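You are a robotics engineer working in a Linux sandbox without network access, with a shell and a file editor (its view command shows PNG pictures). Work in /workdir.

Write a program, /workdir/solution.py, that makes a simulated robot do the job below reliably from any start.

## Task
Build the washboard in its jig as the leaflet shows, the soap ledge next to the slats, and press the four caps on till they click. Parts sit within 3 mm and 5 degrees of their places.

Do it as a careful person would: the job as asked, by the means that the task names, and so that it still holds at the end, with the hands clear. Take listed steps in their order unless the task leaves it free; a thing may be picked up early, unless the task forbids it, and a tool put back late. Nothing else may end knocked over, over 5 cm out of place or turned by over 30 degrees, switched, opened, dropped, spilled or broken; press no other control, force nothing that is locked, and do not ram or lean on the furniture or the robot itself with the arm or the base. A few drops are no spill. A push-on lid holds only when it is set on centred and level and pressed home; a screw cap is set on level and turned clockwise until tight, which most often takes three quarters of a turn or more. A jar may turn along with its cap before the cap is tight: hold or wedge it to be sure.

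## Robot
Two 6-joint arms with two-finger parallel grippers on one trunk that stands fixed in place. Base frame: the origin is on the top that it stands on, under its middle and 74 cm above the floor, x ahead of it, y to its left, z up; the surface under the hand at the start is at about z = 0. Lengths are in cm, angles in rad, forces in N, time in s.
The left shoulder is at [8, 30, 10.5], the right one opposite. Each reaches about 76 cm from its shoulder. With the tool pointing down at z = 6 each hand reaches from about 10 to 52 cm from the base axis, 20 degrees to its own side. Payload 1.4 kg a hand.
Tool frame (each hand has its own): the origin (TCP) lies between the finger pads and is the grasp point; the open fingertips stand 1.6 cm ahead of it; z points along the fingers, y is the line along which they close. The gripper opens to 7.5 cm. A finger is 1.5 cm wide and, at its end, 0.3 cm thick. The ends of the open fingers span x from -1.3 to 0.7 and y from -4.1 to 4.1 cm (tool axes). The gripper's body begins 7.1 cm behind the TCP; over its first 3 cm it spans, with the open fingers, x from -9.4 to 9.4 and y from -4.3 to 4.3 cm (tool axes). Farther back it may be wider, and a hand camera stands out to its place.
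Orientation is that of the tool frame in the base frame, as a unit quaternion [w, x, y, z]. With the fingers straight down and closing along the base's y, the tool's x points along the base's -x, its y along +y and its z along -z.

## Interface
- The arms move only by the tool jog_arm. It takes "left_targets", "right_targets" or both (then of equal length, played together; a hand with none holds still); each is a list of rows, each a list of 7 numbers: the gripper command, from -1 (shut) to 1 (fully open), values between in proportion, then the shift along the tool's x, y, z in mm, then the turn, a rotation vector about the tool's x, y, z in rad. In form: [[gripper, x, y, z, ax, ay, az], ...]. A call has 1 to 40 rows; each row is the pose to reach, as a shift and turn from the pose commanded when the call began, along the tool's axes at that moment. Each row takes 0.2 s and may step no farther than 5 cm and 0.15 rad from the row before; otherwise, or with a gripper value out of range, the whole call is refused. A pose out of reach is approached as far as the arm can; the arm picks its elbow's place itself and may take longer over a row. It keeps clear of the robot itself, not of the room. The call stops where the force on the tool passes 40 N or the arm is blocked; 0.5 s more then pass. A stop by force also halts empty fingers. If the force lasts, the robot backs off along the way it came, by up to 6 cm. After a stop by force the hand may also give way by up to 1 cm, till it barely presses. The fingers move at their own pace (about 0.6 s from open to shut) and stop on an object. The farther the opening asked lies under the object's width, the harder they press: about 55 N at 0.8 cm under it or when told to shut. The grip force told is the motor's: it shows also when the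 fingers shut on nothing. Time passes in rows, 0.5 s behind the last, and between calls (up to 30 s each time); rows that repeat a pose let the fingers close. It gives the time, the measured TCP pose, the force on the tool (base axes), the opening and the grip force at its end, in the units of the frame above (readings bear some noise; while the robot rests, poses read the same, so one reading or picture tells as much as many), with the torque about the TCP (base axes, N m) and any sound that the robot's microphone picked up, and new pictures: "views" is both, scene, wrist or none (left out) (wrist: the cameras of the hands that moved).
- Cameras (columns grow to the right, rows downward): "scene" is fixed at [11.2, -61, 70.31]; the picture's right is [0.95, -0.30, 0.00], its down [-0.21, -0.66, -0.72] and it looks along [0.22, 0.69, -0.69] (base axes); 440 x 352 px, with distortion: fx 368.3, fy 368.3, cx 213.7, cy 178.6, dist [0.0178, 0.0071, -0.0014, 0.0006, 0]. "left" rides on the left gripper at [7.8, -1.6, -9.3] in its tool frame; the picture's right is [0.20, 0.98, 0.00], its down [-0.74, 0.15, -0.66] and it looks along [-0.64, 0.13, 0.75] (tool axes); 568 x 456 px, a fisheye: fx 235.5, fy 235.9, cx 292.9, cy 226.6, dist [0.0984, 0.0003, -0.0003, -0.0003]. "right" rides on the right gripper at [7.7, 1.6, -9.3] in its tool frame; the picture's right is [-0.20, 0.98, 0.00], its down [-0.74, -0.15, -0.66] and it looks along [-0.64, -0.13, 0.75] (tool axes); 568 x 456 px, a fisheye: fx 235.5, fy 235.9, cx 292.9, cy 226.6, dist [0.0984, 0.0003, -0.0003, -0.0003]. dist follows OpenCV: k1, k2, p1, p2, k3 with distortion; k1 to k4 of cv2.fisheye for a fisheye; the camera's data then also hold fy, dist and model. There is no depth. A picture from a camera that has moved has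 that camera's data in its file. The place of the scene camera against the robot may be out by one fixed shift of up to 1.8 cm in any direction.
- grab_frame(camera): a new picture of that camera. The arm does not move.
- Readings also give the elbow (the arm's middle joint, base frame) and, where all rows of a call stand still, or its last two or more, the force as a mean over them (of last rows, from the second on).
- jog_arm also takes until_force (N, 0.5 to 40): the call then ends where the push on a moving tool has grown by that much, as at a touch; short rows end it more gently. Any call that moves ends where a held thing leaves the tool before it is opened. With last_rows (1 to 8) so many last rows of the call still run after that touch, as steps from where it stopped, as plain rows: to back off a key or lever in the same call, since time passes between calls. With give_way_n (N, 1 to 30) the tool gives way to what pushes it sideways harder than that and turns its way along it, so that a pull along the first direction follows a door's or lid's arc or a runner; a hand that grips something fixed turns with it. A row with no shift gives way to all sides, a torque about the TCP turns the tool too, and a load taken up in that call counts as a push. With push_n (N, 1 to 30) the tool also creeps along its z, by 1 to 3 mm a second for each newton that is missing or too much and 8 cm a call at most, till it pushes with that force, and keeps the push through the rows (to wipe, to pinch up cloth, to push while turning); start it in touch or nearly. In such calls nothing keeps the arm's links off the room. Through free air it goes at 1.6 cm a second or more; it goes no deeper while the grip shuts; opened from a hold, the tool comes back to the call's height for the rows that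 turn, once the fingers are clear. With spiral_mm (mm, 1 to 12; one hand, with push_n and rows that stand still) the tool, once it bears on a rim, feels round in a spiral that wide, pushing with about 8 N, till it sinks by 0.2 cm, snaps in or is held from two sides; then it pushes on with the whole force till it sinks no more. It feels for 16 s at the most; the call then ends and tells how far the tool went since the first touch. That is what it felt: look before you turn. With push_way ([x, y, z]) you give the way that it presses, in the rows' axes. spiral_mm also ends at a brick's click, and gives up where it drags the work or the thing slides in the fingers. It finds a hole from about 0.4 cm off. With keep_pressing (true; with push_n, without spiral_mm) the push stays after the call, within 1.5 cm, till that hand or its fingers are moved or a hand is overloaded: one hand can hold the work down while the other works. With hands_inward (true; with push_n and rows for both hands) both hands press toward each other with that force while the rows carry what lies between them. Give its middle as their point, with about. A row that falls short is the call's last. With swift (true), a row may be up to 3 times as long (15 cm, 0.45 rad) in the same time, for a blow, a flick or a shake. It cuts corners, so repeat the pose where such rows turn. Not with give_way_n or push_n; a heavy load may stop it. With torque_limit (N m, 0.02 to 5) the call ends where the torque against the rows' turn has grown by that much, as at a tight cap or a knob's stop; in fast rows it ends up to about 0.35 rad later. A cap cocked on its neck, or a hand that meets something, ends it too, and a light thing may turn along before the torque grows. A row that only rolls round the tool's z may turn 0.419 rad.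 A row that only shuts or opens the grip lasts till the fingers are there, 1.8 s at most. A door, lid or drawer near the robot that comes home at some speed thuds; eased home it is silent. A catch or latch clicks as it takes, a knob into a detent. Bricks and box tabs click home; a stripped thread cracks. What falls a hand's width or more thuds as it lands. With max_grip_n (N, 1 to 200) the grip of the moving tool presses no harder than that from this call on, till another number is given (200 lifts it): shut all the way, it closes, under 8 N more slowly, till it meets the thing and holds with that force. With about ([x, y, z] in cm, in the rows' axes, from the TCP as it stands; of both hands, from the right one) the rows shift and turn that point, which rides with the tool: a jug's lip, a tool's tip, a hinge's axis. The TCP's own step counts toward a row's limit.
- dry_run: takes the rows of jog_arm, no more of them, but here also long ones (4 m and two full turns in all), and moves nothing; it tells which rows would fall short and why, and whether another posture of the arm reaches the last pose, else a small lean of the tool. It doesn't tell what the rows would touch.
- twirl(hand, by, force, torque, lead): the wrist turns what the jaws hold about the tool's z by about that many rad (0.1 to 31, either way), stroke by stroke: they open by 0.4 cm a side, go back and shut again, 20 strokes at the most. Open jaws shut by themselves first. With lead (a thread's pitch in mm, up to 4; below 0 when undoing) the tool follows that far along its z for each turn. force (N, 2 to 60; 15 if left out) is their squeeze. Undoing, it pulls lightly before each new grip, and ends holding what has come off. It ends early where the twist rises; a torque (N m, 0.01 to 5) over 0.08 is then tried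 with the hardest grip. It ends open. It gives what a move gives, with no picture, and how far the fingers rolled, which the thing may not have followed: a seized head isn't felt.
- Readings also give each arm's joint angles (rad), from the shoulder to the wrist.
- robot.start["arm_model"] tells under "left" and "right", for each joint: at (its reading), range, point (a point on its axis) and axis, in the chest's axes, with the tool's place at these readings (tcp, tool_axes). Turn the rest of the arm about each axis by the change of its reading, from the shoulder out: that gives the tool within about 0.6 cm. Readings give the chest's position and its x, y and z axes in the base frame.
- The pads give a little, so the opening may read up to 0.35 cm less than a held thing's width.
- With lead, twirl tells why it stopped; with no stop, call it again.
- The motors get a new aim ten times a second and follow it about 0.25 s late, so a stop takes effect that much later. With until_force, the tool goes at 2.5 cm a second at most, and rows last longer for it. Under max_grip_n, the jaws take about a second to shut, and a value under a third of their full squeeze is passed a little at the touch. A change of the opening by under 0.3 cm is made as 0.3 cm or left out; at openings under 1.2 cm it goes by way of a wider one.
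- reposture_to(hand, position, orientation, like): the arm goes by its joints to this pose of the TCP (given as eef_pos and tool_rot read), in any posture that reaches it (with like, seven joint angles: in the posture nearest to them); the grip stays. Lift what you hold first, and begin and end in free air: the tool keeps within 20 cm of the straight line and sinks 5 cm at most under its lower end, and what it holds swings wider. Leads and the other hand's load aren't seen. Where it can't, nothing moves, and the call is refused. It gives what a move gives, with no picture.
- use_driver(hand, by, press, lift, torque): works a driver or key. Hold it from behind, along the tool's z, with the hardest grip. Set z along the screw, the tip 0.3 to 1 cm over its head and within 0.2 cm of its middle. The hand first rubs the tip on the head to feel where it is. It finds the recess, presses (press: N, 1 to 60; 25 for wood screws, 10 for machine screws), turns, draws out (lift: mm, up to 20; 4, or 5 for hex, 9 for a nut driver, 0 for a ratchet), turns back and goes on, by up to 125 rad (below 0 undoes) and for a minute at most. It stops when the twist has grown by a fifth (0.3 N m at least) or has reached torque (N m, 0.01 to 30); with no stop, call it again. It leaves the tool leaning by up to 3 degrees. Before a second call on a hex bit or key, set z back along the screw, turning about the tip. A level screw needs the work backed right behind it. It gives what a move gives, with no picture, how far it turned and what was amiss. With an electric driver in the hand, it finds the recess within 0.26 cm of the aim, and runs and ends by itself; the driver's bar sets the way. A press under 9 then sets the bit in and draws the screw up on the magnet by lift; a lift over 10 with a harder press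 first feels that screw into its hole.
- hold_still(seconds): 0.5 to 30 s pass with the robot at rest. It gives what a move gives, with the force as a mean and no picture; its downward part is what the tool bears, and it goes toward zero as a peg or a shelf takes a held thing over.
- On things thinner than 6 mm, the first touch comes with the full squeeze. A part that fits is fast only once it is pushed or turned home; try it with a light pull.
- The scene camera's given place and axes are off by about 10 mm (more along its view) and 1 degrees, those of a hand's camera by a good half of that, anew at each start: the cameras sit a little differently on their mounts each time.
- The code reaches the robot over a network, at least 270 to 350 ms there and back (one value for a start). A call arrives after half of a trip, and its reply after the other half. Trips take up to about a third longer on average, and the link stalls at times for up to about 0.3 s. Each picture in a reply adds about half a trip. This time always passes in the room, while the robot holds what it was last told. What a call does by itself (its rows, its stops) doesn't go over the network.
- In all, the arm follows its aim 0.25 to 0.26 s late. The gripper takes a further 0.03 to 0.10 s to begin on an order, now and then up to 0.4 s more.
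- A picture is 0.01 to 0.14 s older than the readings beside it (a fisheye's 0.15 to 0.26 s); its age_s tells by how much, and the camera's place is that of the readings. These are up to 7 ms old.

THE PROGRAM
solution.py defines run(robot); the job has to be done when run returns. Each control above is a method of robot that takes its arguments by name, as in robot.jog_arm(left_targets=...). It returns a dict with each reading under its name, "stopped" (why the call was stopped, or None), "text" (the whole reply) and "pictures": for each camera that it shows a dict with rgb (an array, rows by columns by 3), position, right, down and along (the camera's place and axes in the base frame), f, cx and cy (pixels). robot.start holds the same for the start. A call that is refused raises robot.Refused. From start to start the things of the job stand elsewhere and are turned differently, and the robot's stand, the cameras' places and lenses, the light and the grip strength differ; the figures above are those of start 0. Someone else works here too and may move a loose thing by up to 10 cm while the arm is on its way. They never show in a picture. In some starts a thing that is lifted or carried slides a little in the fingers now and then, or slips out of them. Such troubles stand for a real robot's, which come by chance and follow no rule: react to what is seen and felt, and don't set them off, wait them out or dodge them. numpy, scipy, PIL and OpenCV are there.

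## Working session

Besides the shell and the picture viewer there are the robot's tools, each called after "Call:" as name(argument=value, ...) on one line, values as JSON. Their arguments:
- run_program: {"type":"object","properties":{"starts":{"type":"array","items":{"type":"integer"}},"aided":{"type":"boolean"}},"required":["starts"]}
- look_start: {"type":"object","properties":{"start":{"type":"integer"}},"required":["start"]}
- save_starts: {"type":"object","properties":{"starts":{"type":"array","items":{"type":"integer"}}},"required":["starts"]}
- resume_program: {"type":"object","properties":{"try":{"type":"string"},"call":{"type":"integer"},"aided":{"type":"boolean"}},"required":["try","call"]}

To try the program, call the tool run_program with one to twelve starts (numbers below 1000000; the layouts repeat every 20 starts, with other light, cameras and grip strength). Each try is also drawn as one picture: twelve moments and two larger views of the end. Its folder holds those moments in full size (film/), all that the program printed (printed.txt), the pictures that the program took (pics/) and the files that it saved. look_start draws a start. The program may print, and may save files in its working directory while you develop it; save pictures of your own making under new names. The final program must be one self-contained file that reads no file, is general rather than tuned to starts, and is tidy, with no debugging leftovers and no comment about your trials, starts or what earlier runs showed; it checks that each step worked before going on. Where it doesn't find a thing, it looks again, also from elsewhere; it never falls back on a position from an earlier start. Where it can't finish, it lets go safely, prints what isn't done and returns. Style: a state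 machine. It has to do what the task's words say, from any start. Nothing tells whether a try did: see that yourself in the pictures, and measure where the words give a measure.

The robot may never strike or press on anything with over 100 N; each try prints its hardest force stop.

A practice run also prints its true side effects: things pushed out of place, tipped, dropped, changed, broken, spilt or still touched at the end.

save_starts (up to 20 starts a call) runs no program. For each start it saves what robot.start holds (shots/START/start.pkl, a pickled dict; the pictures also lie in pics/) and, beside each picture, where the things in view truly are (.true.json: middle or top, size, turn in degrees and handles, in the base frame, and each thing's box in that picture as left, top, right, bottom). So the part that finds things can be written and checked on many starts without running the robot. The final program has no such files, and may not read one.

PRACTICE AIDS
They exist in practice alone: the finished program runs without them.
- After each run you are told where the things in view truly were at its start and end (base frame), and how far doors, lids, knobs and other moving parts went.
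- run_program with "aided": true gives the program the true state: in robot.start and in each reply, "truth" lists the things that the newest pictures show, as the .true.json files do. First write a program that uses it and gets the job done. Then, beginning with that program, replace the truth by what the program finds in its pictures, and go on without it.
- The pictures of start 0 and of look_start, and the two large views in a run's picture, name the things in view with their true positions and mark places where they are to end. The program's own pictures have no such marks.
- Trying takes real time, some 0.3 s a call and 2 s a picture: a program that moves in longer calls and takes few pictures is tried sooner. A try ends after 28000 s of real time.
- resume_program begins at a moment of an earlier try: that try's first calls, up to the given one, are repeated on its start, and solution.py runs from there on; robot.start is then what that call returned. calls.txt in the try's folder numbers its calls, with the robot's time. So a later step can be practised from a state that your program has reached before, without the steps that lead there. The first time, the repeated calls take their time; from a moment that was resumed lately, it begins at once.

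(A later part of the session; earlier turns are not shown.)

```bash
cd /workdir && cat src/p5.py
```

```text
# ---------------------------------------------------------------- the estimate of the scene

FIXTURES = ('jig', 'stile board', 'slat board')
INVENTORY = {'jig': 1, 'stile board': 1, 'slat board': 1, 'strip': 2, 'name board': 1, 'stile': 2, 'slat': 5, 'cap': 4}
EYE_ERRORS = np.r_[[0.55] * 3, [0.006] * 3]
DRIFT = np.array([0.04, 0.04, 0.004, 2e-4, 2e-4, 2e-3])
PLAY = np.array([0.06, 0.06, 0.03, 0.004, 0.002, 0.005])
SLIDES = (0, -1, 1, -2, 2)
CHANCE, NEAR_MISS = 0.4, 0.55


class Body:
    """A thing in the scene. Its pose is None till it is found, and is given in the tool's axes while it is held.

    The columns of jump are the twists by which it may have moved since the last picture; jump is None if it is
    taken to lie still. seat is its pose in the jig once it is built in.
    """

    def __init__(self, kind, first_slot):
        self.kind, self.shape, self.slot = kind, SHAPES[kind], first_slot + np.arange(6)
        self.pose = self.holder = self.seat = self.match = self.jump = self.last_seen = None
        self.searches, self.checked = 0, False

    @property
    def place(self):
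        """The pose in the base frame, held or not."""
        return self.holder.tool @ self.pose if self.holder else self.pose


def tally(weight, met):
    """How many edge samples there are, the share of them that is met, and how far that exceeds chance or a near miss."""
    return SimpleNamespace(size=weight.sum(), support=weight @ met / (weight.sum() + 1e-9),
                           evidence=weight @ (met - CHANCE), merit=weight @ (met - NEAR_MISS))


def clearly_better(match, other):
    return match.merit > other.merit + 2 + 0.02 * other.size


class World:
    """All things and both arms' errors, with their joint covariance."""

    def __init__(self, robot):
        own = np.r_[ARM_ERRORS, EYE_ERRORS]
        self.arms = [Arm(robot, name, number * len(own)) for number, name in enumerate(('left', 'right'))]
        kinds = [kind for kind, count in INVENTORY.items() for _ in range(count)]
        self.bodies = [Body(kind, 2 * len(own) + 6 * number) for number, kind in enumerate(kinds)]
        self.jig = self.bodies[0]
        self.cov = np.diag(np.r_[own, own, np.ones(6 * len(kinds))] ** 2)

    def known(self):
        return [body for body in self.bodies if body.pose is not None]

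    def missing(self):
        return [body for body in self.bodies if body.pose is None and body.seat is None]

    def lying(self, without=None):
        """Shape and pose of all known things that no hand holds, and of the leaflet behind the jig."""
        items = [(body.shape, body.pose) for body in self.known() if not body.holder and body is not without]
        return items + [(LEAFLET, frame) for shape, frame in items if shape is self.jig.shape]

    def fade(self, slot, keep, spread):
        self.cov[slot] *= keep
        self.cov[:, slot] *= keep
        self.cov[slot, slot] += np.square(spread)

    def put(self, body, frame, spread, jump=None, holder=None):
        """Sets a body's pose anew. The spreads of a held body are given in the tool's axes."""
        for arm in self.arms:
            arm.load = body if arm is holder else None if arm.load is body else arm.load
        axes = adjoint(inv(frame)) if holder else np.eye(6)
        body.pose, body.holder, body.jump = frame, holder, None if jump is None else axes * jump
        self.fade(body.slot, 0, 0)
        self.cov[np.ix_(body.slot, body.slot)] = axes * np.square(spread) @ axes.T

    def anchor(self, body):
        """Takes a built-in body to lie on its seat in the jig, within the play that it has there."""
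        body.pose, body.jump, carry = self.jig.pose @ body.seat, None, adjoint(inv(body.seat))
        self.cov[body.slot] = carry @ self.cov[self.jig.slot]
        self.cov[:, body.slot] = self.cov[:, self.jig.slot] @ carry.T
        self.fade(body.slot, 1, PLAY)

    def lose(self, body):
        body.last_seen, body.searches = body.place[:2, 3], 0
        for lost in [body] + [part for part in self.known() if part.seat is not None and body is self.jig]:
            self.put(lost, None, 1)

    def prior(self):
        return np.zeros(len(self.cov)), np.linalg.cholesky(self.cov + 1e-12 * np.eye(len(self.cov)))

    def correct(self, state, cov):
        for arm in self.arms:
            arm.errors, arm.eye = arm.errors + state[arm.error_slot], arm.eye @ step(state[arm.eye_slot])
        for body in self.known():
            body.pose = body.pose @ step(state[body.slot])
        self.cov = cov

    def commit(self, view, belief):
        state, root = belief
        self.correct(state, root @ root.T)
        view.camera = self.layout(view)[0]

    def layout(self, view, state=None):
        """The camera's pose, and the hand and the known bodies in its axes, with the state added."""
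        arm, state = view.arm, np.zeros(len(self.cov)) if state is None else state
        eye = arm.eye @ step(state[arm.eye_slot])
        camera = view.read @ step(view.basis @ (arm.errors + state[arm.error_slot])) @ eye
        items = [(shape, inv(eye) @ frame) for shape, frame in hand_items(view.width)]
        items += [(body.shape, inv(eye if body.holder else camera) @ body.pose @ step(state[body.slot]))
                  for body in self.known()]
        return camera, items

    def fit(self, view, belief, group):
        """Matches the group's edges, or with no group the fingers', from coarse to fine."""
        arm, owners = view.arm, [None] * 3 + self.known()
        wanted = [owners.index(body) for body in group] or [0, 1]
        fitted, reach = belief, WIDE_REACH
        while True:
            camera, items = self.layout(view, fitted[0])
            edges = visible_edges(arm.lens, items, inv(camera), wanted, 3 if reach < 8 else 5)
            if len(edges.item) < 8:
                fitted, met, edges.weight = belief, 0 * edges.weight, 0 * edges.weight
                break
            rows = np.zeros((len(edges.item), len(self.cov)))
            rows[:, arm.eye_slot] = -twist_rows(edges, slice(None), np.eye(4))
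            for number, body in zip(wanted, group):
                chosen = edges.item == number
                rows[np.ix_(chosen, body.slot)] = twist_rows(edges, chosen, items[number][1])
                if not body.holder:
                    carried = rows[np.ix_(chosen, arm.eye_slot)] @ adjoint(inv(arm.eye)) @ view.basis
                    rows[np.ix_(chosen, arm.error_slot)] = carried
            doubt = np.percentile(np.linalg.norm(rows @ belief[1], axis=1), 80)
            reach = reach if reach == FINE_REACH else int(np.clip(4 * doubt, FINE_REACH + 2, reach))
            offsets, quality = edge_candidates(view.image, edges, reach)
            *fitted, met = anneal(rows, edges.weight, offsets + (rows @ fitted[0])[:, None], quality,
                                  *belief, fitted[0], reach)
            if reach == FINE_REACH:
                break
            reach = max(FINE_REACH, reach // 3)
        return SimpleNamespace(belief=fitted, items=items, edges=edges, met=met, match=tally(edges.weight, met),
                               matches=[tally(edges.weight * (edges.item == number), met) for number in wanted])

    def follow(self, view, belief, group, slot, jump, shifts=(0,)):
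        """Fits the group, and again as if the slot had jumped, after each of the shifts along its x axis."""
        best = steady = self.fit(view, belief, group)
        axes = np.eye(len(self.cov))[:, slot]
        for shift in shifts:
            fit = self.fit(view, (belief[0] + shift * axes[:, 0], np.c_[belief[1], axes @ jump]), group)
            if clearly_better(fit.match, steady.match) and fit.match.merit > best.match.merit:
                best = fit
        for body, match in zip(group, best.matches):
            body.match = match
        return best, best is not steady

    def look(self, arm):
        """Takes a picture and brings the estimate up to date with it. Things that it belies are lost."""
        view = arm.picture()
        wobble, keep = arm.error_slot[-6:], arm.memory(view.read)
        arm.errors[-6:] *= keep
        arm.last_look = view.read
        self.fade(wobble, keep, WOBBLE * np.sqrt(1 - keep ** 2))
        for body in self.bodies:
            if body.seat is not None and self.jig.pose is not None:
                self.anchor(body)
            elif not body.holder:
                self.fade(body.slot, 1, DRIFT)
        belief = self.prior()
        if view.width > FULL_OPENING - 0.2:
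            belief = self.fit(view, belief, []).belief
        still = [body for body in self.known() if body.jump is None]
        if still:
            fit, _ = self.follow(view, belief, still, wobble, np.diag(4 * WOBBLE))
            belief = fit.belief if fit.match.support > CHANCE else belief
        for body in self.known():
            if body.jump is not None:
                shifts = SLIDES if body.holder and body.kind != 'cap' else (0,)
                fit, jumped = self.follow(view, belief, [body], body.slot, body.jump, shifts)
                news = jumped or not body.holder or (body.kind != 'cap' and not body.checked)
                belief, body.checked = fit.belief if news and fit.match.support > CHANCE else belief, bool(body.holder)
        self.commit(view, belief)
        for body in self.known():
            if body.seat is None and not body.holder and body.match.support < 0.25:
                if body.match.size > max(12, 0.5 * full_size(view, body)):
                    self.lose(body)
        return view


def full_size(view, body):
    """About how many edge samples the body's outline would give if nothing hid it."""
    distance = np.linalg.norm((view.camera - body.pose)[:3, 3])
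    return 2 * (body.shape.high - body.shape.low)[:2].sum() * view.arm.lens.focal[0] / distance / 3


# ---------------------------------------------------------------- searching a picture

CELL = 0.25
BENCH = np.array([[4., -64.], [62., 56.]])
BENCH_MIDDLE = np.array([33., 0.])
LOOKALIKES = [('wood', 'table'), ('blue',), ('teal', 'mint'), ('plate',), ('yellow',), ('white',)]
PAINT_GROUPS = np.array([[name in names for names in LOOKALIKES] for name in PAINTS])
HOME = {'stile board': ('jig', (0, 26)), 'stile': ('stile board', 0), 'strip': ('stile board', 0),
        'slat board': ('jig', (0, -26)), 'name board': ('slat board', (5, 3)), 'slat': ('slat board', (0, 3)),
        'cap': ('slat board', (0, -8))}
NEAR_SEARCHES = 7
LIKELY_SHIFTS = {'stile': [(-3, 0, 0), (3, 0, 0)], 'slat': [(-2, 0, 0), (2, 0, 0)], 'name board': [(0, 1.4, 0)]}
FIXTURE_SPREAD = np.array([1.5, 1.5, 0.01, 5e-4, 5e-4, 0.06])
PART_SPREAD = np.array([0.9, 0.5, 0.4, 0.05, 0.04, 0.04])
CAP_SPREAD = np.array([0.4, 0.4, 0.12, 0.01, 0.01, 0.01])
SKIN = 0.1


def grain(tones):
    """Strength and direction of the edges in a map, as two channels of the doubled angle."""
    down, right = np.gradient(cv2.GaussianBlur(tones, (0, 0), 0.6), axis=(0, 1))
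    pair = np.dstack([(right ** 2 - down ** 2).sum(2), 2 * (right * down).sum(2)])
    return cv2.GaussianBlur(pair / (np.linalg.norm(pair, axis=2, keepdims=True) + 0.01), (0, 0), 1.0)


def paint_shares(tones):
    """For each group of look-alike paints, how likely it is that a cell shows it."""
    miss = tones[..., None, :] - TONES
    light = miss.mean(-1)
    likely = np.exp(-0.5 * (3 * miss.var(-1) / 0.12 ** 2 + (light / np.where(light < 0, 0.5, 0.35)) ** 2))
    return likely / (likely.sum(-1, keepdims=True) + 0.01) @ PAINT_GROUPS


def from_above(points, items):
    """Height and paint of the highest thing over each (x, y)."""
    middle = points.reshape(-1, 2).mean(0)
    eye = inv(pose(*middle, 2000))
    rays = np.c_[points.reshape(-1, 2) - middle, np.full(points.size // 2, -2000.)] / 2000
    depth, _, paint, _ = cast(rays, [(shape, eye @ frame) for shape, frame in items], eye)
    return (2000 - depth).reshape(points.shape[:-1]), paint.reshape(points.shape[:-1])


@functools.cache
def template(kind):
    """The weights of the paint and edge channels for the top view of a kind of part."""
    half = int(np.hypot(*SHAPES[kind].high[:2]) / CELL) + 5
    y, x = (np.indices((2 * half + 1,) * 2) - half) * CELL
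    height, paint = from_above(np.dstack([x, y]), [(SHAPES[kind], pose(z=1))])
    inside = height > 0.1
    ring = (cv2.dilate(np.uint8(inside), np.ones((7, 7))) > 0) & ~inside
    masks = PAINT_GROUPS[paint] & inside[..., None]
    areas = masks.sum((0, 1))
    paints = (masks / np.maximum(areas, 1) - ring[..., None] / ring.sum()) * np.sqrt(areas) / np.sqrt(areas).sum()
    edges = grain(np.dstack([0.4 * height, TONES[paint]]))
    return np.dstack([paints, 2 * edges / np.linalg.norm(edges, axis=2).sum()]).astype(np.float32)


def new_places(world, view):
    """A picture that is 1 where no edge of a known thing runs, and 0 where one does."""
    camera, items = world.layout(view)
    mask = np.ones(view.image.shape[:2], np.float32)
    for pixel in visible_edges(view.arm.lens, items, inv(camera), range(len(items)), 1.5).pixel.round().astype(int):
        cv2.circle(mask, tuple(pixel.tolist()), 2, 0, -1)
    return mask


def top_view(world, view, fresh, height, corners):
    """Paint and edge channels of what the known things don't explain in the picture, laid onto a level plane."""
    y, x = np.mgrid[corners[0, 1]:corners[1, 1]:CELL, corners[0, 0]:corners[1, 0]:CELL]
    local = apply(inv(view.camera), np.dstack([x, y, np.full(x.shape, height)]))
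    pixels, distance = view.arm.lens.project(local), np.linalg.norm(local, axis=2)
    tones = tone(sample(cv2.GaussianBlur(view.image, (0, 0), 0.8), pixels))
    items = world.layout(view)[1][:3] + [(shape, inv(view.camera) @ frame) for shape, frame in world.lying()]
    _, who, paint, _ = cast((local / distance[..., None]).reshape(-1, 3), items, inv(view.camera))
    screens = [number for number, (shape, _) in enumerate(items) if number < 3 or shape is LEAFLET]
    hidden = cv2.dilate(np.uint8(np.isin(who, screens)).reshape(x.shape), np.ones((3, 3))) > 0
    shown = view.arm.lens.shows(pixels) & ~hidden & (distance < 3 * (view.camera[2, 3] - height))
    channels = [paint_shares(tones) * ~PAINT_GROUPS[paint.reshape(x.shape)],
                grain(tones) * sample(fresh, pixels)[..., None]]
    return (np.dstack(channels) * shown[..., None]).astype(np.float32)


def matches(channels, kind, yaws, count):
    """The best few (x, y, yaw) of the kind's template in the channels, in cm from their corner."""
    weights = template(kind)
    used = np.flatnonzero(np.abs(weights).sum((0, 1)) > 0)
    size, half = len(weights), len(weights) // 2
    full = [cv2.getOptimalDFTSize(max(size, side + half)) for side in channels.shape[:2]]
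    spectra = rfft2(channels[..., used], full, axes=(0, 1))
    scores = []
    for yaw in yaws:
        spin = cv2.getRotationMatrix2D((half, half), -yaw / DEG, 1)
        turned = np.dstack([cv2.warpAffine(weights[..., k], spin, (size, size)) for k in used])
        turned[..., -2:] = turned[..., -2:] @ pose(yaw=2 * yaw)[:2, :2].T
        score = irfft2((spectra * rfft2(turned[::-1, ::-1], full, axes=(0, 1))).sum(2), full)
        scores.append(score[half:half + channels.shape[0], half:half + channels.shape[1]])
    scores, found = np.array(scores), []
    for _ in range(count):
        turn, row, column = np.unravel_index(scores.argmax(), scores.shape)
        if scores[turn, row, column] < 0.15:
            break
        found.append((column * CELL, row * CELL, yaws[turn]))
        alike = np.abs(wrap(2 * (yaws - yaws[turn]))) < 24 * DEG
        scores[alike, max(0, row - 6):row + 7, max(0, column - 6):column + 7] = 0
    return found


def stances(kind):
    """The turns that leave a part's top view much the same."""
    if kind == 'cap':
        lying = pose(yaw=np.arange(12) * 30 * DEG) @ pose(pitch=np.pi / 2)
        return [np.eye(4), DOWN, *lying]
    return [np.eye(4), HALF_TURN] if kind in ('stile', 'name board') else [np.eye(4)]


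def resting(world, body, frame):
    """The pose in which the body would rest on the known things, at the frame's place and heading."""
    if body.kind in FIXTURES:
        return frame
    if body.kind == 'cap':
        floor = from_above(frame[None, :2, 3], world.lying(body))[0][0] + SKIN
        return raised(frame, floor - apply(frame, body.shape.points)[:, 2].min())
    x, y = grid(np.linspace(-1, 1, 57) * (body.shape.high[0] - 0.2), np.linspace(-0.6, 0.6, 3) * body.shape.high[1])
    floor = from_above(apply(frame, np.c_[x, y, 0 * x])[:, :2], world.lying(body))[0] + SKIN
    floor -= body.shape.low[2] * (np.abs(x) < KEEL)
    height, slope = linprog([1, 0], -np.c_[np.ones(len(x)), x], -floor, bounds=(None, None)).x
    return raised(frame, height - frame[2, 3]) @ pose(pitch=-np.arctan(slope))


def paint_agreement(view, fit):
    """How well the picture's colours agree with the fitted part's, in the worst of its middle and its ends."""
    low, high = fit.edges.pixel.min(0), fit.edges.pixel.max(0)
    stride = np.sqrt(np.prod(high - low + 1)) / 60
    pixels = np.c_[tuple(grid(np.arange(low[0], high[0], stride), np.arange(low[1], high[1], stride)))]
    rays, (shape, frame) = view.arm.lens.rays(pixels), fit.items[fit.number]
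    depth, who, paint, _ = cast(rays, fit.items, inv(view.camera))
    zones = np.digitize(apply(inv(frame), rays * depth[:, None])[:, 0], both(max(1, shape.high[0] - 2)))
    cells = ((zones == np.arange(3)[:, None]) & (who == fit.number)).astype(float)
    shares, groups = paint_shares(tone(sample(view.image, pixels[None])))[0], PAINT_GROUPS[paint]
    slack = 0.1 * cells.sum(1, keepdims=True) + 1
    return ((cells @ (shares * groups) + slack) / (cells @ groups + slack)).min()


def trials(world, view, body, guesses):
    """Fits of the body from each (x, y, yaw) in each of its stances, as far as the picture bears them out."""
    fixture = body.kind in FIXTURES
    spread = FIXTURE_SPREAD if fixture else CAP_SPREAD if body.kind == 'cap' else PART_SPREAD
    before, cov, fits = (body.pose, body.jump), world.cov.copy(), []
    body.pose = None
    fresh = new_places(world, view)
    for (x, y, yaw), stance in itertools.product(guesses, stances(body.kind)):
        guess = resting(world, body, pose(x, y, yaw=yaw) @ stance)
        world.put(body, guess, spread)
        fit = world.fit(view, world.prior(), [body])
        fit.kind, fit.number = body.kind, 3 + world.known().index(body)
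        fit.guess, fit.pose = guess, guess @ step(fit.belief[0][body.slot])
        fit.news = tally(fit.edges.weight * fresh[tuple(fit.edges.pixel.round().astype(int).T[::-1])], fit.met)
        fit.shown = view.arm.sees(view.camera @ inv(view.arm.eye), apply(fit.pose, body.shape.outline)).mean()
        fit.tumbled = fit.pose[2, 2] < 0.8
        if fit.news.support > 0.5 and fit.news.size > 0.35 * full_size(view, body):
            fit.paints = 1 if fixture else paint_agreement(view, fit)
            fits += [fit] * int(fit.paints > 0.45)
    (body.pose, body.jump), world.cov = before, cov
    return fits


def adopt(world, view, body, fit):
    body.pose, body.match = fit.guess, fit.match
    world.commit(view, fit.belief)


def convincing(world, body, fit):
    free = body.kind in FIXTURES or clearance(world.lying(body), fit.pose, body.shape.outline, 0) > -0.4
    return free and fit.shown > (0.4 if body is world.jig else 0.72)


def overlap(fit, other):
    """Whether two fitted things lie one over the other."""
    spine = np.linspace(-0.9, 0.9, 21)[:, None] * (SHAPES[fit.kind].high[0], 0, 0)
    local = apply(inv(other.pose) @ fit.pose, spine)
    return (np.abs(local[:, :2]) < SHAPES[other.kind].high[:2]).all(1).any()


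def nearby(kind, frame):
    """The frame's (x, y, yaw), and those of the shifted places at which this kind of part looks much the same."""
    return [(x, y, heading(frame)) for x, y, _ in apply(frame, [(0, 0, 0)] + LIKELY_SHIFTS.get(kind, []))]


def reconsider(world, view, body):
    """Takes the body to be in another stance, or a little way off, if a close view clearly says so."""
    fits = trials(world, view, body, nearby(body.kind, body.pose))
    best = max(fits, key=lambda fit: fit.match.merit, default=None)
    if best and clearly_better(best.match, body.match):
        adopt(world, view, body, best)


def expected_place(world, body):
    """Where a missing body was last seen, else where it belongs; None while that can't be told."""
    if body.last_seen is not None or body is world.jig:
        return BENCH_MIDDLE if body.last_seen is None else body.last_seen
    kind, offset = HOME[body.kind]
    return next((home.pose[:2, 3] + offset for home in world.known() if home.kind == kind), None)


def sightings(world, view, body):
    """Places (x, y, yaw) where the picture may show the missing body."""
    middle, fixture = expected_place(world, body), body.kind in FIXTURES
    if middle is None:
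        return []
    area = BENCH if body.searches >= NEAR_SEARCHES else np.clip([middle - 24, middle + 24], *BENCH)
    height = 1.7 if body.kind in ('jig', 'cap') else 0.7 if fixture else 2.5
    yaws = np.arange(-45, 46, 3) if fixture else np.zeros(1) if body.kind == 'cap' else np.arange(-90, 90, 4)
    channels = top_view(world, view, new_places(world, view), height, area)
    count = 2 + sum(other.kind == body.kind for other in world.missing())
    return [np.add(found, (*area[0], 0)) for found in matches(channels, body.kind, yaws * DEG, count)]


def search(world, view):
    """Looks for all missing things in the picture. Where two fit the same place, only the better one counts."""
    for kinds in (FIXTURES[:1], FIXTURES[1:], HANDLING):
        sought = {body.kind: body for body in world.missing()[::-1] if body.kind in kinds}
        rivals = [fit for body in sought.values() for fit in trials(world, view, body, sightings(world, view, body))]
        rivals.sort(key=lambda fit: -fit.news.evidence * fit.paints)
        for number, rival in enumerate(rivals):
            body = next((body for body in world.missing() if body.kind == rival.kind), None)
            if body and not any(overlap(rival, better) for better in rivals[:number]):
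                fits = trials(world, view, body, nearby(body.kind, rival.pose))
                best = min(fits, key=lambda fit: (fit.tumbled, -fit.news.merit * fit.paints), default=None)
                if best and convincing(world, body, best):
                    adopt(world, view, body, best)
```

```bash
cd /workdir && cat src/p6.py; cat dv.py; cat x0.py; cat x2.py; cat sm.sh lg.sh ov.py
```

```text
# ---------------------------------------------------------------- planning

def handling(width, gap, y, tips, spots, best, turns, entry, drop=0.):
    """How a kind of part is handled.

    The fingers span the width and come down with the gap to spare, about y, with their tips at one of the heights, preferably the first, and at one of
    the spots along the part, preferably near best. It fits its seat in so many turns, first meets it from the height entry, and is let go
    from the height drop.
    """
    return SimpleNamespace(**locals())


HANDLING = {
    'stile': handling(2.4, 1.4, 0., (0.25, 0.9), (-13, -10.6, -6.2, -3.2, -0.2, 2.8, 5.8, 12.8), -5., 1, 0.8),
    'name board': handling(1.1, 1., -2., (1.,), np.arange(-4.5, 4.6, 1.5), -1.5, 1, 0.8),
    'slat': handling(1.2, 0.9, 0., (1.,), np.arange(-4.5, 4.6, 1.5), -1.5, 2, 0.8),
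    'strip': handling(2.4, 1.4, 0., (0.25,), np.arange(-10, 12, 3), -4., 2, 1.7, 0.4),
    'cap': handling(1.8, 1.4, 0., (-0.4,), (0.,), 0., 24, 0.8),
}
PITCHES = np.array([-20, -10, 0, 8, 16, 24, 30]) * DEG
RELEASE_GAP, TIGHT_GAP = 0.7, 0.4
EASY_COST = 2.2
TIPPING_TURN = 60 * DEG
TRAVEL_HEIGHT, WARY_HEIGHT = 5.4, 8.5
HANDOVER = (27, 0)


def vantage(world, arm, points):
    """The reachable pose of the tool that shows the points best."""
    middle = points.mean(0)
    inward = (arm.chain.points[0] - middle) * (1, 1, 0)
    inward /= np.linalg.norm(inward)
    yaw, pitch, lean, back, height = grid(np.arange(-180, 180, 22.5) * DEG, np.array([-25, -10, 5]) * DEG,
                                          np.array([0, 12, 24]) * DEG, np.arange(-4, 25, 4), np.arange(12, 33, 4))
    leaning = step(lean[:, None] * np.r_[0, 0, 0, np.cross(inward, (0, 0, 1))])
    tools = leaning @ pose(yaw=yaw) @ pose(pitch=-pitch) @ DOWN
    cameras = middle + back[:, None] * inward + height[:, None] * (0, 0, 1)
    tools[:, :3, 3] = cameras - tools[:, :3, :3] @ arm.eye[:3, 3]
    hand = apply(tools, hand_points(FULL_OPENING)[::6])
    fit = (hand[..., 2].min(1) > WARY_HEIGHT + 0.5) & (hand[..., 0].max(1) < 48) & (hand[..., 0].min(1) > 12)
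    tools, cameras = tools[fit], cameras[fit]
    sight = cameras[:, None] - points
    distance = np.linalg.norm(sight, axis=2)
    worth = arm.sees(tools, points).mean(1) ** 4 * (sight[..., 2] / distance ** 1.5).mean(1)
    angles, slack = arm.chain.solve(tools)
    worth *= (slack > 0.12) / (1 + 0.05 * np.abs(angles - arm.chain.solve(arm.read)[0]).sum(1))
    for best in np.argsort(-worth)[:np.count_nonzero(worth)]:
        if clearance(world.lying(), tools[best], hand_points(FULL_OPENING), 2.1) > 2:
            return tools[best]
    raise Trouble('no view of the place')


def patch(x, y, half_length, half_width):
    """Points spread over a rectangle on the table."""
    return np.c_[tuple(grid(x + half_length * np.linspace(-1, 1, 7), y + half_width * np.linspace(-1, 1, 7), [1.]))]


def route(world, arm, target):
    """Stops that take the tool to the target over all that is in the way: as low as will do, or as high as can be."""
    start, points, margin, ways = arm.tool, hand_points(arm.opening), 1.5, []
    if arm.load:
        points, margin = np.vstack([points, apply(arm.load.pose, arm.load.shape.outline)]), 0.8
    far = np.abs(apply(start, points) - apply(target, points))[:, :2].max() > 3
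    lowest = 0 if not far else WARY_HEIGHT if world.missing() and not arm.load else TRAVEL_HEIGHT
    for level in np.arange(min(start[2, 3], target[2, 3]), 24, 0.5):
        stops = [raised(end, max(0, level - end[2, 3])) for end in (start, target)]
        if ways and arm.shortfall(stops) > 2:
            break
        rows = arm.line(*stops, pace=0.5)
        room = clearance(world.lying(), rows, points, 2).min()
        stops = [stop for stop, end in zip(stops, (start, target)) if stop[2, 3] > end[2, 3] + 0.05] + [target]
        if room > margin and apply(rows, points)[..., 2].min() > lowest:
            return stops
        ways.append((room, level, stops))
    room, _, stops = max(ways)
    if room < 0.2:
        raise Trouble('there is no free way')
    return stops


def symmetries(kind):
    turns = HANDLING[kind].turns
    return pose(yaw=np.arange(turns) * 2 * np.pi / turns)


@functools.cache
def grips(kind):
    """The poses that the tool may take on a part, in the part's axes, and what each costs."""
    how = HANDLING[kind]
    spot, tip, flip, pitch = grid(how.spots, how.tips, (0, np.pi)[:2 if how.turns == 1 else 1], PITCHES)
    tips = pose(spot, how.y, tip + 0.6 * np.abs(np.sin(pitch)), yaw=flip)
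    cost = 0.12 * np.abs(spot * np.cos(flip) - how.best) + (np.abs(pitch - 4 * DEG) / (25 * DEG)) ** 2
    cost += (tip - how.tips[0]) * np.where(np.abs(spot) > 9, 2, 10)
    return tips @ pose(pitch=-pitch) @ DOWN @ pose(x=-0.1, z=-FINGER_TIP), cost


def room_for(world, tools, body, gap):
    """How far the hand stays from other things at each pose, with the fingers open by the gap about the body."""
    return clearance(world.lying(body), tools, hand_points(HANDLING[body.kind].width + gap), 0.5)


def roomiest_opening(world, tool, body):
    """The opening that leaves the fingers most room between the body and its neighbours."""
    gaps = np.linspace(HANDLING[body.kind].gap, TIGHT_GAP, 6)
    room = [min(gap / 2, 0.3, room_for(world, raised(tool, 0.1), body, gap)) + 0.1 * gap for gap in gaps]
    return HANDLING[body.kind].width + gaps[np.argmax(room)]


def stance_cost(world, arm, tools, body, gap):
    """What it costs to have the tool at each pose, about the body; infinite if out of reach or in collision."""
    shape, tools = tools.shape[:-2], tools.reshape(-1, 4, 4)
    slack = np.minimum(arm.chain.solve(tools)[1], arm.chain.solve(raised(tools, 2.5))[1] + 0.04)
    cost, fit = np.full(len(tools), np.inf), np.flatnonzero(slack > 0.1)
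    tight, wide = (room_for(world, tools[fit], body, size) for size in (TIGHT_GAP, gap))
    crowding = 10 * np.maximum(0.3 - tight, 0) + 3 * np.maximum(np.minimum(tight, 0.3) - wide, 0)
    cost[fit] = np.where(tight > 0, 0.12 / (slack[fit] - 0.05) + crowding, np.inf)
    return cost.reshape(shape)


def cheapest(world, body, starts, goals, options, costs, purpose):
    """The cheapest plan for one hand to grip at one of the starts and let go at one of the goals, or None.

    The plan holds the grip in the body's axes and the pose in which the body is let go.
    """
    picks, places, plans = starts[:, None] @ options, goals[:, None] @ options, []
    for arm in [body.holder] if body.holder else world.arms:
        picking = 0 * costs[None] if body.holder else stance_cost(world, arm, picks, body, HANDLING[body.kind].gap)
        placing = stance_cost(world, arm, places, body, RELEASE_GAP)
        total = costs + picking[:, None] + placing + 0.3 * np.abs(wrap(heading(picks)[:, None] - heading(places)))
        start, goal, option = np.unravel_index(total.argmin(), total.shape)
        shift = places[goal, option] @ inv(picks[start, option])
        plans.append(SimpleNamespace(arm=arm, body=body, purpose=purpose, cost=total.min(), end=shift @ body.place,
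                                     grip=inv(body.place) @ picks[start, option]))
    best = min(plans, key=lambda plan: plan.cost)
    return best if np.isfinite(best.cost) else None


def plan_transfer(world, body, start, goal, purpose):
    turns = symmetries(body.kind)
    return cheapest(world, body, start @ turns, goal @ turns, *grips(body.kind), purpose)


def free_spots(world, body, near, yaw, count):
    """Poses in which the body would lie level and free on a fixture or the table, nearest to the place first."""
    shape, long = body.shape, body.kind != 'cap'
    x, y, turn = grid(np.arange(16, 47, 3.), np.arange(-42, 43, 3.), np.arange(-90, 90, 15) * DEG if long else [0])
    order = np.argsort(np.hypot(x - near[0], y - near[1]) + 20 * np.abs(turn))[:1200]
    spots = pose(x[order], y[order], yaw=yaw + turn[order])
    along, across = grid(np.arange(-shape.high[0] - 1, shape.high[0] + 1.5, 0.6), np.linspace(-1, 1, 7))
    plan = apply(spots, np.c_[along, across * (shape.high[1] + 1.2), 0 * along])[..., :2]
    heights = from_above(plan, world.lying(body))[0]
    level = heights.max(1)
    flat = (level - heights[:, np.abs(along) < 6].min(1) < 0.05) & (level < PLATE_TOP)
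    spots[:, 2, 3] = level + SKIN * (level > 0.3) - shape.low[2]
    return spots[flat][:count]


def plan_relay(world, body, goal, dearest):
    """A plan to set the body down where it can be gripped afresh and taken to the goal for less than dearest."""
    halfway = heading(body.pose) + wrap(heading(goal) - heading(body.pose)) / 2
    best, least = None, np.inf
    for spot in free_spots(world, body, HANDOVER, halfway, 10):
        for way_round in [spot, spot @ HALF_TURN][:2 if HANDLING[body.kind].turns == 1 else 1]:
            onward = plan_transfer(world, body, way_round, goal, 'seat')
            plan = onward and onward.cost < dearest and plan_transfer(world, body, body.pose, way_round, 'relay')
            if plan and plan.cost + onward.cost < least:
                best, least = plan, plan.cost + onward.cost
    return best


def plan_tipping(world, cap):
    """A plan to turn a tumbled cap so far towards upright that it falls on by itself when let go."""
    axis = cap.pose[:3, 2]
    yaws = np.arange(24) * 15 * DEG
    starts = pose(*cap.pose[:3, 3], yaw=yaws if axis[2] < -0.7 else np.arctan2(axis[1:2], axis[:1]))
    spots = free_spots(world, cap, cap.pose[:2, 3], 0, 6)
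    goals = raised(spots[:, None] @ pose(yaw=yaws[::2]) @ pose(pitch=-TIPPING_TURN), 0.55).reshape(-1, 4, 4)
    flip, lean = grid((0, np.pi), np.arange(5, 56, 5) * DEG)
    options = pose(pitch=lean) @ pose(yaw=flip) @ DOWN @ pose(x=-0.1, z=0.3 - FINGER_TIP)
    return cheapest(world, cap, starts, goals, options, 3 * (lean - TIPPING_TURN / 2) ** 2, 'tip')


def plan_setting_down(world, body):
    """A plan to lay the held body down nearby."""
    spots = free_spots(world, body, body.place[:2, 3], heading(body.place), 40)
    goals = (spots[:, None] @ pose(yaw=np.arange(24 if body.kind == 'cap' else 1) * 15 * DEG)).reshape(-1, 4, 4)
    return cheapest(world, body, body.place[None], goals, inv(body.pose)[None], np.zeros(1), 'relay')


def plan_step(world, bodies, goal):
    """The next move towards having one of the bodies at the goal, or None.

    A stile that has to be turned round goes first, while the jig is still free to lay it down on.
    """
    upright = [body for body in bodies if body.pose[2, 2] > 0.8]
    direct = [plan_transfer(world, body, body.pose, goal, 'seat') for body in upright]
    best = min(filter(None, direct), key=lambda plan: plan.cost, default=None)
    cost = best.cost if best else np.inf
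    detours = [(body, np.inf) for body, plan in zip(upright, direct) if not plan and body.kind == 'stile']
    if cost > EASY_COST:
        detours += [(body, cost - 0.7) for body in sorted(upright, key=lambda body: body.pose[0, 3])[:2]]
    plans = (plan_relay(world, body, goal, dearest) for body, dearest in detours)
    tips = (plan_tipping(world, body) for body in bodies if body.kind == 'cap' and body not in upright)
    return next(filter(None, itertools.chain(plans, [best], tips)), None)
import pickle,time,json,sys
from viewlib import *
import wb
from wb import *
np.set_printoptions(suppress=True,precision=2,linewidth=200)
KIND={'notched stile':'stile','cover strip':'strip','ribbed slat':'slat','name board':'name board','stud cap':'cap','washboard jig':'jig','stile board':'stile board','slat board':'slat board'}
def true_pose(t):
    k=KIND[t['name']];x,y,z=t['centre']
    z={'cap':z,'slat':z-.8,'name board':z-.8,'stile':z-1.68,'strip':z-.48}.get(k,0)
    return k,pose(x,y,z,yaw=np.radians(t['yaw']+(0 if k in('slat','name board') else 90)))
def truths(L):
    th={}
    for n,k,r in L:
        for t in r.get('truth',[]):
            if t['name'] in KIND: th[(t['name'],tuple(t['centre']))]=t
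    return [true_pose(t) for t in th.values()]
class Fake:
    """hands out the logged pictures"""
    def __init__(s,L): s.start=L[0][2];s.L=L;s.i=0
    def grab_frame(s,camera): return s.L[s.i][2]
def looks(L,W,R):
    for i,(n,k,r) in enumerate(L):
        if n=='grab_frame':
            R.i=i;yield W.arms[k['camera']=='right']
        elif 'left_eef_pos' in r:
            for a in W.arms: a.take(r)
def overlay(W,view,scale=1.5,wanted=None):
    cam,items=W.layout(view)
    E=visible_edges(view.arm.lens,items,inv(cam),wanted or list(range(len(items))),3)
    at,q=edge_candidates(view.image,E,4);tot=(q*np.exp(-.5*(at/.7)**2)).sum(1)
    im=cv2.resize(view.image.astype(np.uint8),None,fx=scale,fy=scale,interpolation=cv2.INTER_CUBIC)
    for p,t in zip(E.pixel,tot):
        x,y=((p+.5)*scale-.5).round().astype(int);im[y:y+2,x:x+2]=(0,255,0) if t>.12 else (255,0,0)
    return im
def show(T): d=diff(np.eye(4),T);return np.r_[T[:3,3],np.degrees([np.arcsin(T[2,1]),-np.arcsin(T[2,0]),heading(T)])]
def init_truth(W,TR,spread=(.06,.06,.03,.002,.002,.008)):
    for k,T in TR:
        b=[b for b in W.missing() if b.kind==k]
        if not b or (k=='cap' and T[2,3]<1): continue
        W.put(b[0],T,np.array(spread)*((1,1,.1,.1,.1,1) if k in FIXTURES else 1))
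def old_log(run):
    """converts an early log to the recorder's form"""
    L=load(run);out=[('start',{},L[0])]
    for r in L[1:]:
        out.append(('jog_arm',{},r))
        if r.get('pictures'): out.append(('grab_frame',{'camera':r['hand']},r))
    return out
import sys;sys.path.insert(0,'/workdir')
from dev import *
def run(robot): drive(robot,Builder)
import sys;sys.path.insert(0,'/workdir')
from dev import *
import dev
class B2(Builder):
    def lower(s):
        w,arm,b=s.world,s.arm,s.plan.body
        out=(arm.read[:3,3]-arm.chain.points[0])*(1,1,0);out/=np.linalg.norm(out)
        for k,(R,pen,ang) in enumerate([(R,pen,a) for R,pen in((.5,.3),(.5,.55),(.8,.45)) for a in (0,1,2,3)]):
            m=misfit(b.kind,b.place,s.goal()).mean(0);m=s.goal()[:3,:3]@m
            off=.25*np.array([np.cos(ang*np.pi/2+.6),np.sin(ang*np.pi/2+.6),0])
            c=-m*(1,1,0)+off-out*.25*pen
            depth=m[2]-.88+pen
            t=np.r_[np.zeros(5),np.linspace(0,1,31),.5,0,0,0]
            a=2*np.pi*3.2*np.r_[np.zeros(5),np.linspace(0,1,31),1.05,1.1,1.1,1.1]
            z=-depth*np.minimum(1,np.arange(1,41)/5)
            rows=pose(c[0]+R*t*np.cos(a),c[1]+R*t*np.sin(a),z)@arm.command
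            arm.play(arm.shaken(rows,np.r_[[.6]*38,0,0]))
            _look=dev._look;_look(w,arm)
            say('TRIAL R',R,'pen',pen,'off',off.round(2),'pre',m.round(2),'->',(s.goal()[:3,:3]@misfit(b.kind,b.place,s.goal()).mean(0)).round(2),arm.heard)
            if arm.heard: return
            arm.move(raised(arm.tool,1.2),pace=.3);s.align()
def run(robot): drive(robot,B2,resume=('014_start2',305))
#!/bin/bash
# short summary of runs: sm.sh 014 [pattern]
for d in /workdir/runs/$1*; do echo "#### $(basename $d) $(grep -c '^reach' $d/dev.txt) reaches, $(tail -3 $d/dev.txt | grep -o 'finish.*\|give_up.*' | head -1)"; grep -h "TROUBLE\|LOSE\|RECONS\|relay\| tip at\|Error\|File " $d/dev.txt | sed 's/; the commanded pose is now the measured one//' | cut -c1-${W:-140} | uniq -c | sed 's/^ *//; s/   */ /g' | head -${2:-14}; done
#!/bin/bash
# lg.sh RUN from to : the looks and events between two call numbers
awk -v a=$2 -v b=$3 '/^[a-z_]+ [0-9]+/{n=$2; st=$1; next} /^   look/{n=$2; $1=substr(st,1,5)} n>=a&&n<=b{print}' /workdir/runs/$1*/dev.txt | sed 's/; the commanded pose is now the measured one//; s/  */ /g; s/\[ /[/g; s/ \]/]/g; s/0\.\([0-9]\)/.\1/g; s/ jig n/ j/' | cut -c1-${W:-130}
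import sys,glob
from viewlib import *
run=glob.glob(f'runs/{int(sys.argv[1]):03d}_*'+(sys.argv[2][1:] if sys.argv[2][0]=='s' else ''))[0]
ns=[a for a in sys.argv[2:] if a[0]!='s']
ims=[np.array(Image.open(f'{run}/ov/{int(n):03d}.jpg')) for n in ns]
sheet(ims,2 if len(ims)<=4 else 3,'v/a.png',1 if len(ims)<=4 else 0.7,labels=ns)
```

```bash
cd /workdir && cat dev.py; cat z3.py; cat x3.py; ls; ls runs | tail -20
```

```text
"""dev harness: recorder, checkpoints, truth-init, overlays"""
import sys,os,pickle,time,json,traceback
sys.path.insert(0,'/workdir')
import wb
from wb import *
from dv import true_pose,KIND,overlay,show,init_truth
from PIL import Image
class Rec:
    def __init__(s,robot,n=0): s._r=robot;s.start=robot.start;s.Refused=robot.Refused;s.n=n;s.log=[('start',{},robot.start)];s.truth=robot.start.get('truth',[]);s.t=0
    def __getattr__(s,name):
        if name.startswith('_'): raise AttributeError(name)
        def call(**kw):
            r=getattr(s._r,name)(**kw);s.n+=1;s.log.append((name,kw,r));s.t=r.get('t',s.t)
            if r.get('truth'): s.truth=r['truth']
            if name!='grab_frame' and (r.get('stopped') or r.get('heard')): say('   !!',s.n,r.get('stopped'),r.get('heard'))
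            return r
        return call
    def __reduce__(s): return (int,())
LOG=open('dev.txt','a') if os.path.basename(os.getcwd())!='workdir' else sys.stdout
def say(*a): print(*a,file=LOG,flush=True)
CUR=SimpleNamespace(B=None,R=None,state='')
_look=World.look
def look(W,arm):
    t=time.time();v=_look(W,arm);B=CUR.B;s=''
    if B and B.plan and B.plan.body.pose is not None:
        b=B.plan.body;m=b.match
        s='%s n%d s%.2f'%(b.kind,m.size,m.support) if m else ''
        if CUR.state in('reach',): s+=' off '+str((diff(arm.tool,b.pose@B.plan.grip)*[1,1,1,57,57,57]).round(2))
        else:
            try: g=facing(b.kind,B.goal(),b.place);s+=' off '+str((diff(g,b.place)*[1,1,1,57,57,57]).round(2))
            except Exception as e: s+=' ?'
            if b.holder: s+=' G '+str((diff(inv(B.plan.grip),b.pose)*[1,1,1,57,57,57]).round(2))
        j=W.jig.match;s+=' jig n%d s%.2f'%(j.size,j.support) if j else ''
    say('   look',CUR.R.n,arm.name[0],s)
    os.makedirs('ov',exist_ok=True)
    Image.fromarray(overlay(W,v,1.5)).save('ov/%03d.jpg'%CUR.R.n,quality=90)
    return v
World.look=look
def layout_truth(start):
    import t7
    return t7.layout(start%20)
_adopt=wb.adopt
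def adopt(W,view,b,fit):
    was=b.pose is not None;_adopt(W,view,b,fit)
    say('   %s'%('RECONSIDER' if was else 'found'),b.kind,show(b.pose).round(1),'n%d s%.2f'%(fit.news.size,fit.news.support))
    Image.fromarray(overlay(W,view,1.5)).save('ov/%03d.jpg'%CUR.R.n,quality=90)
wb.adopt=adopt
_lose=World.lose
def lose(W,b):
    say('   LOSE',b.kind,show(b.place).round(1),'n%d s%.2f'%(b.match.size,b.match.support));_lose(W,b)
World.lose=lose
wb.print=lambda *a:say('   TROUBLE',*a)
def drive(robot,cls,resume=None,first='survey',stop=None,truth=False):
    if resume:
        run,n=resume;name,d=pickle.load(open(f'/workdir/runs/{run}/ck/{n}.pkl','rb'))
        R=Rec(robot,n);B=cls.__new__(cls);B.__dict__.update(d)
        for a in B.world.arms: a.robot=R
        for old,new in zip(B.steps,leaflet_steps()): old.local,old.contacts=new.local,new.contacts
        if 'robot' in d: B.robot=R
        for b in B.world.bodies:
            b.shape=SHAPES[b.kind]
            if not hasattr(b,'seat'):
                st=[s for s in B.steps if s.body is b];b.checked=False
                b.seat=facing(b.kind,st[0].local,inv(B.world.jig.pose)@b.pose) if st else None
                b.jump=None if b.jump is None else np.diag(b.jump)
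        state=getattr(B,first if first!='survey' else name)
    else:
        R=Rec(robot);B=cls(R);state=getattr(B,first)
        if truth:
            here=os.getcwd();st=int(here.split('start')[-1].split('_')[0]);os.chdir('/workdir');TR=layout_truth(st);os.chdir(here)
            init_truth(B.world,TR,(.1,.1,.03,.002,.002,.01))
    CUR.B,CUR.R=B,R;os.makedirs('ck',exist_ok=True)
    try:
        while state:
            CUR.state=state.__name__
            pickle.dump((CUR.state,B.__dict__),open('ck/%d.pkl'%R.n,'wb'))
            if CUR.state=='reach':
                p=B.plan;say('==',B.step.name,p.arm.name,p.purpose,'at',show(p.body.pose).round(1),'cost %.1f'%p.cost,'grip',show(p.grip@inv(DOWN)).round(1),'t',R.t)
            say(CUR.state,R.n,'cpu %.0f'%time.process_time() if CUR.state in('reach','finish','choose') else '')
            if stop and stop(B,CUR.state): break
            state=B.advance(state) if hasattr(B,'advance') else state()
    except Exception: say(traceback.format_exc());print(traceback.format_exc()[-600:])
    finally: pickle.dump(R.log,open('log.pkl','wb'))
    return B
from dv import *
import wb
def ck(run,n):
    name,d=pickle.load(open(f'runs/{run}/ck/{n}.pkl','rb'));B=Builder.__new__(Builder);B.__dict__.update(d);return B
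if __name__=='__main__':
  for n in (331,335,339):
    B=ck('014_start1',n);W=B.world;a=B.arm;b=B.plan.body
    H=hand_points(2.3)
    print(n,'z',misfit('strip',b.place,B.goal())[:,2],'clear now',clearance(W.lying(),a.tool,H,1).round(2),'at goal',clearance(W.lying(),raised(B.goal(),.4)@inv(b.pose),H,1).round(2),'cmd-read',(a.command-a.read)[:3,3],'push',a.push)
    P=apply(a.tool,H)
    for o in W.known():
        if not o.holder:
            d=o.shape.distance(apply(inv(o.pose),P),1)
            if d.min()<.15: print('   ',o.kind,show(o.pose),d.min().round(2),H[d.argmin()])
import sys;sys.path.insert(0,'/workdir')
from dev import *
def run(robot): drive(robot,Builder,stop=lambda B,s:s=='reach')
__pycache__
a1.py
a2.py
a3.py
a4.py
ba.py
ba0.pkl
ba1.pkl
ba2.pkl
ba2.py
ba3.py
ba3_1.5.pkl
ba3_2.0.pkl
ba4.py
bag.pkl
bag.py
build.sh
dev.py
devlib.py
devtail.py
dv.py
e1.py
e2.py
e3.py
e4.py
geo.py
kin.py
lg.sh
mk.sh
mont.py
ov.py
pics
runs
set1.pkl
shots
sm.sh
solution.py
src
src_v1
start0
t1.py
t2.py
t3.py
t4.py
t5.py
t6.py
t7.py
t8.py
t9.py
v
viewlib.py
vis.py
wb.py
x0.py
x1.py
x2.py
x3.py
z1.py
z2.py
z3.py
003_start1
005_start1
006_start1
007_start1
008_start0
008_start10
008_start2
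008_start4
009_start3
010_start3
011_start3
012_start0
012_start1
012_start2
013_start1
013_start2
014_start1
014_start2
015_start2
016_start2
```

```bash
cd /workdir && grep -h '!!' runs/01[2-6]*/dev.txt | sed 's/[0-9]\+//' | cut -c1-110 | sort | uniq -c; grep -ho 'jig n[0-9]* s[0-9.]*' runs/014*/dev.txt | awk '{n=substr($2,2); s=substr($3,2); if(n>30) h[int(s*10)]++; else sm++} END{for(k in h) print k/10,h[k]; print "small",sm}' | sort; grep -A0 '^lower\|^press' runs/014_start2/dev.txt | tr '\n' ' '; grep '^==' runs/014_start2/dev.txt | cut -c1-130 | sed 's/  */ /g'
```

```text
      8    !!  None snap
      1    !!  stopped in row 11 (left hand): the held thing left the tool; the commanded pose is now the measured one
      1    !!  stopped in row 12 (left hand): the held thing left the tool; the commanded pose is now the measured one
      1    !!  stopped in row 14 (right hand): the force on the tool passed its limit at 40 N (the readings are from a
      1    !!  stopped in row 18 (right hand): the force on the tool passed its limit at 43 N (the readings are from a
      1    !!  stopped in row 23 (right hand): the force on the tool passed its limit at 40 N (the readings are from a
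      1    !!  stopped in row 4 (right hand): the force on the tool passed its limit at 40 N (the readings are from af
      2    !!  stopped in row 7 (right hand): the force on the tool passed its limit at 40 N (the readings are from af
      1    !!  stopped in row 8 (right hand): it sank and bears again, or is held from two sides; the commanded pose i
      1    !!  stopped in row 8 (right hand): the force on the tool passed its limit at 40 N (the readings are from af
      1    !!  stopped in row 9 (right hand): the force on the tool passed its limit at 40 N (the readings are from af
0.4 1
0.5 17
0.6 46
0.7 56
0.8 13
small 299
lower 40  -- lower 46  -- lower 69  -- lower 95  -- lower 116  -- lower 137  -- lower 160  -- lower 179  -- lower 200  -- lower 206  -- lower 227  -- lower 249  -- lower 271  -- lower 295  -- lower 299  -- lower 323  -- lower 329  -- lower 335  -- lower 341  -- lower 349  -- lower 372  -- lower 378  -- lower 388  -- lower 411  -- press 413  -- lower 439  -- press 441  -- lower 464  -- press 466  -- lower 489  -- press 491  == the right stile right seat at [38.1 12.3 1.6 -1. 0. -1.1] cost 1.4 grip [ -6.8 0. 2. 0. -24. -0. ] t 78.5
== the left stile left relay at [ 28.8 23.3 1.6 -0.2 0. 174.6] cost 1.0 grip [ 5.9 -0. 1.9 0. -8. 180. ] t 158.0
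== the left stile right seat at [16. 0.1 -0. 0.3 0.2 86.6] cost 1.1 grip [-6.3 0. 1.9 0. -8. 0. ] t 228.2
== the name board right seat at [ 50.4 -31.2 1.6 0.1 0.2 -91.1] cost 1.3 grip [ 0.3 -2. 2.7 0. -16. 180. ] t 294.5
== slat 1 right seat at [ 30.8 -30.7 1.6 -0.5 -0.1 -91.2] cost 0.9 grip [ 0.1 -0. 2.7 0. -8. 180. ] t 347.6
== slat 2 right seat at [ 35.3 -30.7 1.6 -0.4 -0. -91.1] cost 0.8 grip [ 0.1 0. 2.7 0. -8. 180. ] t 399.7
== slat 3 right seat at [ 26.4 -30.6 1.6 -0.2 0. -91.2] cost 0.7 grip [ 0.1 0. 2.7 0. -8. 180. ] t 456.3
== slat 4 right seat at [ 39.7 -30.8 1.6 0.2 -0. -91.1] cost 0.7 grip [ 0.1 0. 2.7 -0. -8. 180. ] t 503.1
== slat 5 right seat at [ 44.1 -30.9 1.6 0. 0.1 -91.1] cost 0.7 grip [ 0.1 -0. 2.7 0. -8. 180. ] t 569.3
== the right strip left relay at [38.1 17.6 1.6 -0.1 0. -0.9] cost 0.4 grip [-4.1 0. 1.9 -0. -8. 0. ] t 619.7
== the right strip right seat at [31. 5.8 -0. -0.4 0.2 -0.8] cost 1.5 grip [ -4.7 -0. 2. -0. -30. 0. ] t 676.7
== the left strip left seat at [38.2 28. 1.5 -0.2 0.1 -0.9] cost 1.5 grip [ -4.7 0. 2. -0. -30. -0. ] t 734.0
== the far left cap right seat at [ 37.8 -43.6 1.5 -0.2 -0.1 -0. ] cost 1.5 grip [ -0.6 -0.4 1.3 -0. -30. 30. ] t 803.
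== the far left cap right seat at [ 46.4 -27. 1.6 0.6 -0.9 -1.3] cost 1.4 grip [ -0.6 -0.4 1.3 0. -30. 30. ] t 934.
== the far left cap right seat at [ 46.1 -27.1 1.5 0.3 -0.2 -1.4] cost 1.4 grip [ -0.6 -0.4 1.3 -0. -30. 30. ] t 1032
== the near left cap right seat at [ 32.8 -43.5 1.5 0.1 -0.4 0. ] cost 0.6 grip [-0.1 -0.1 1.3 -0. -8. 30. ] t 1095.2
== the far right cap right seat at [ 27.8 -43.3 1.6 -0.1 0.2 -0. ] cost 0.8 grip [ -0.3 -0.1 1.3 0. -16. 15. ] t 116
== the near right cap right seat at [ 42.7 -43.7 1.6 -0.1 -0.1 -0. ] cost 0.5 grip [-0.1 -0. 1.3 0. -8. 15. ] t 1222.6
```

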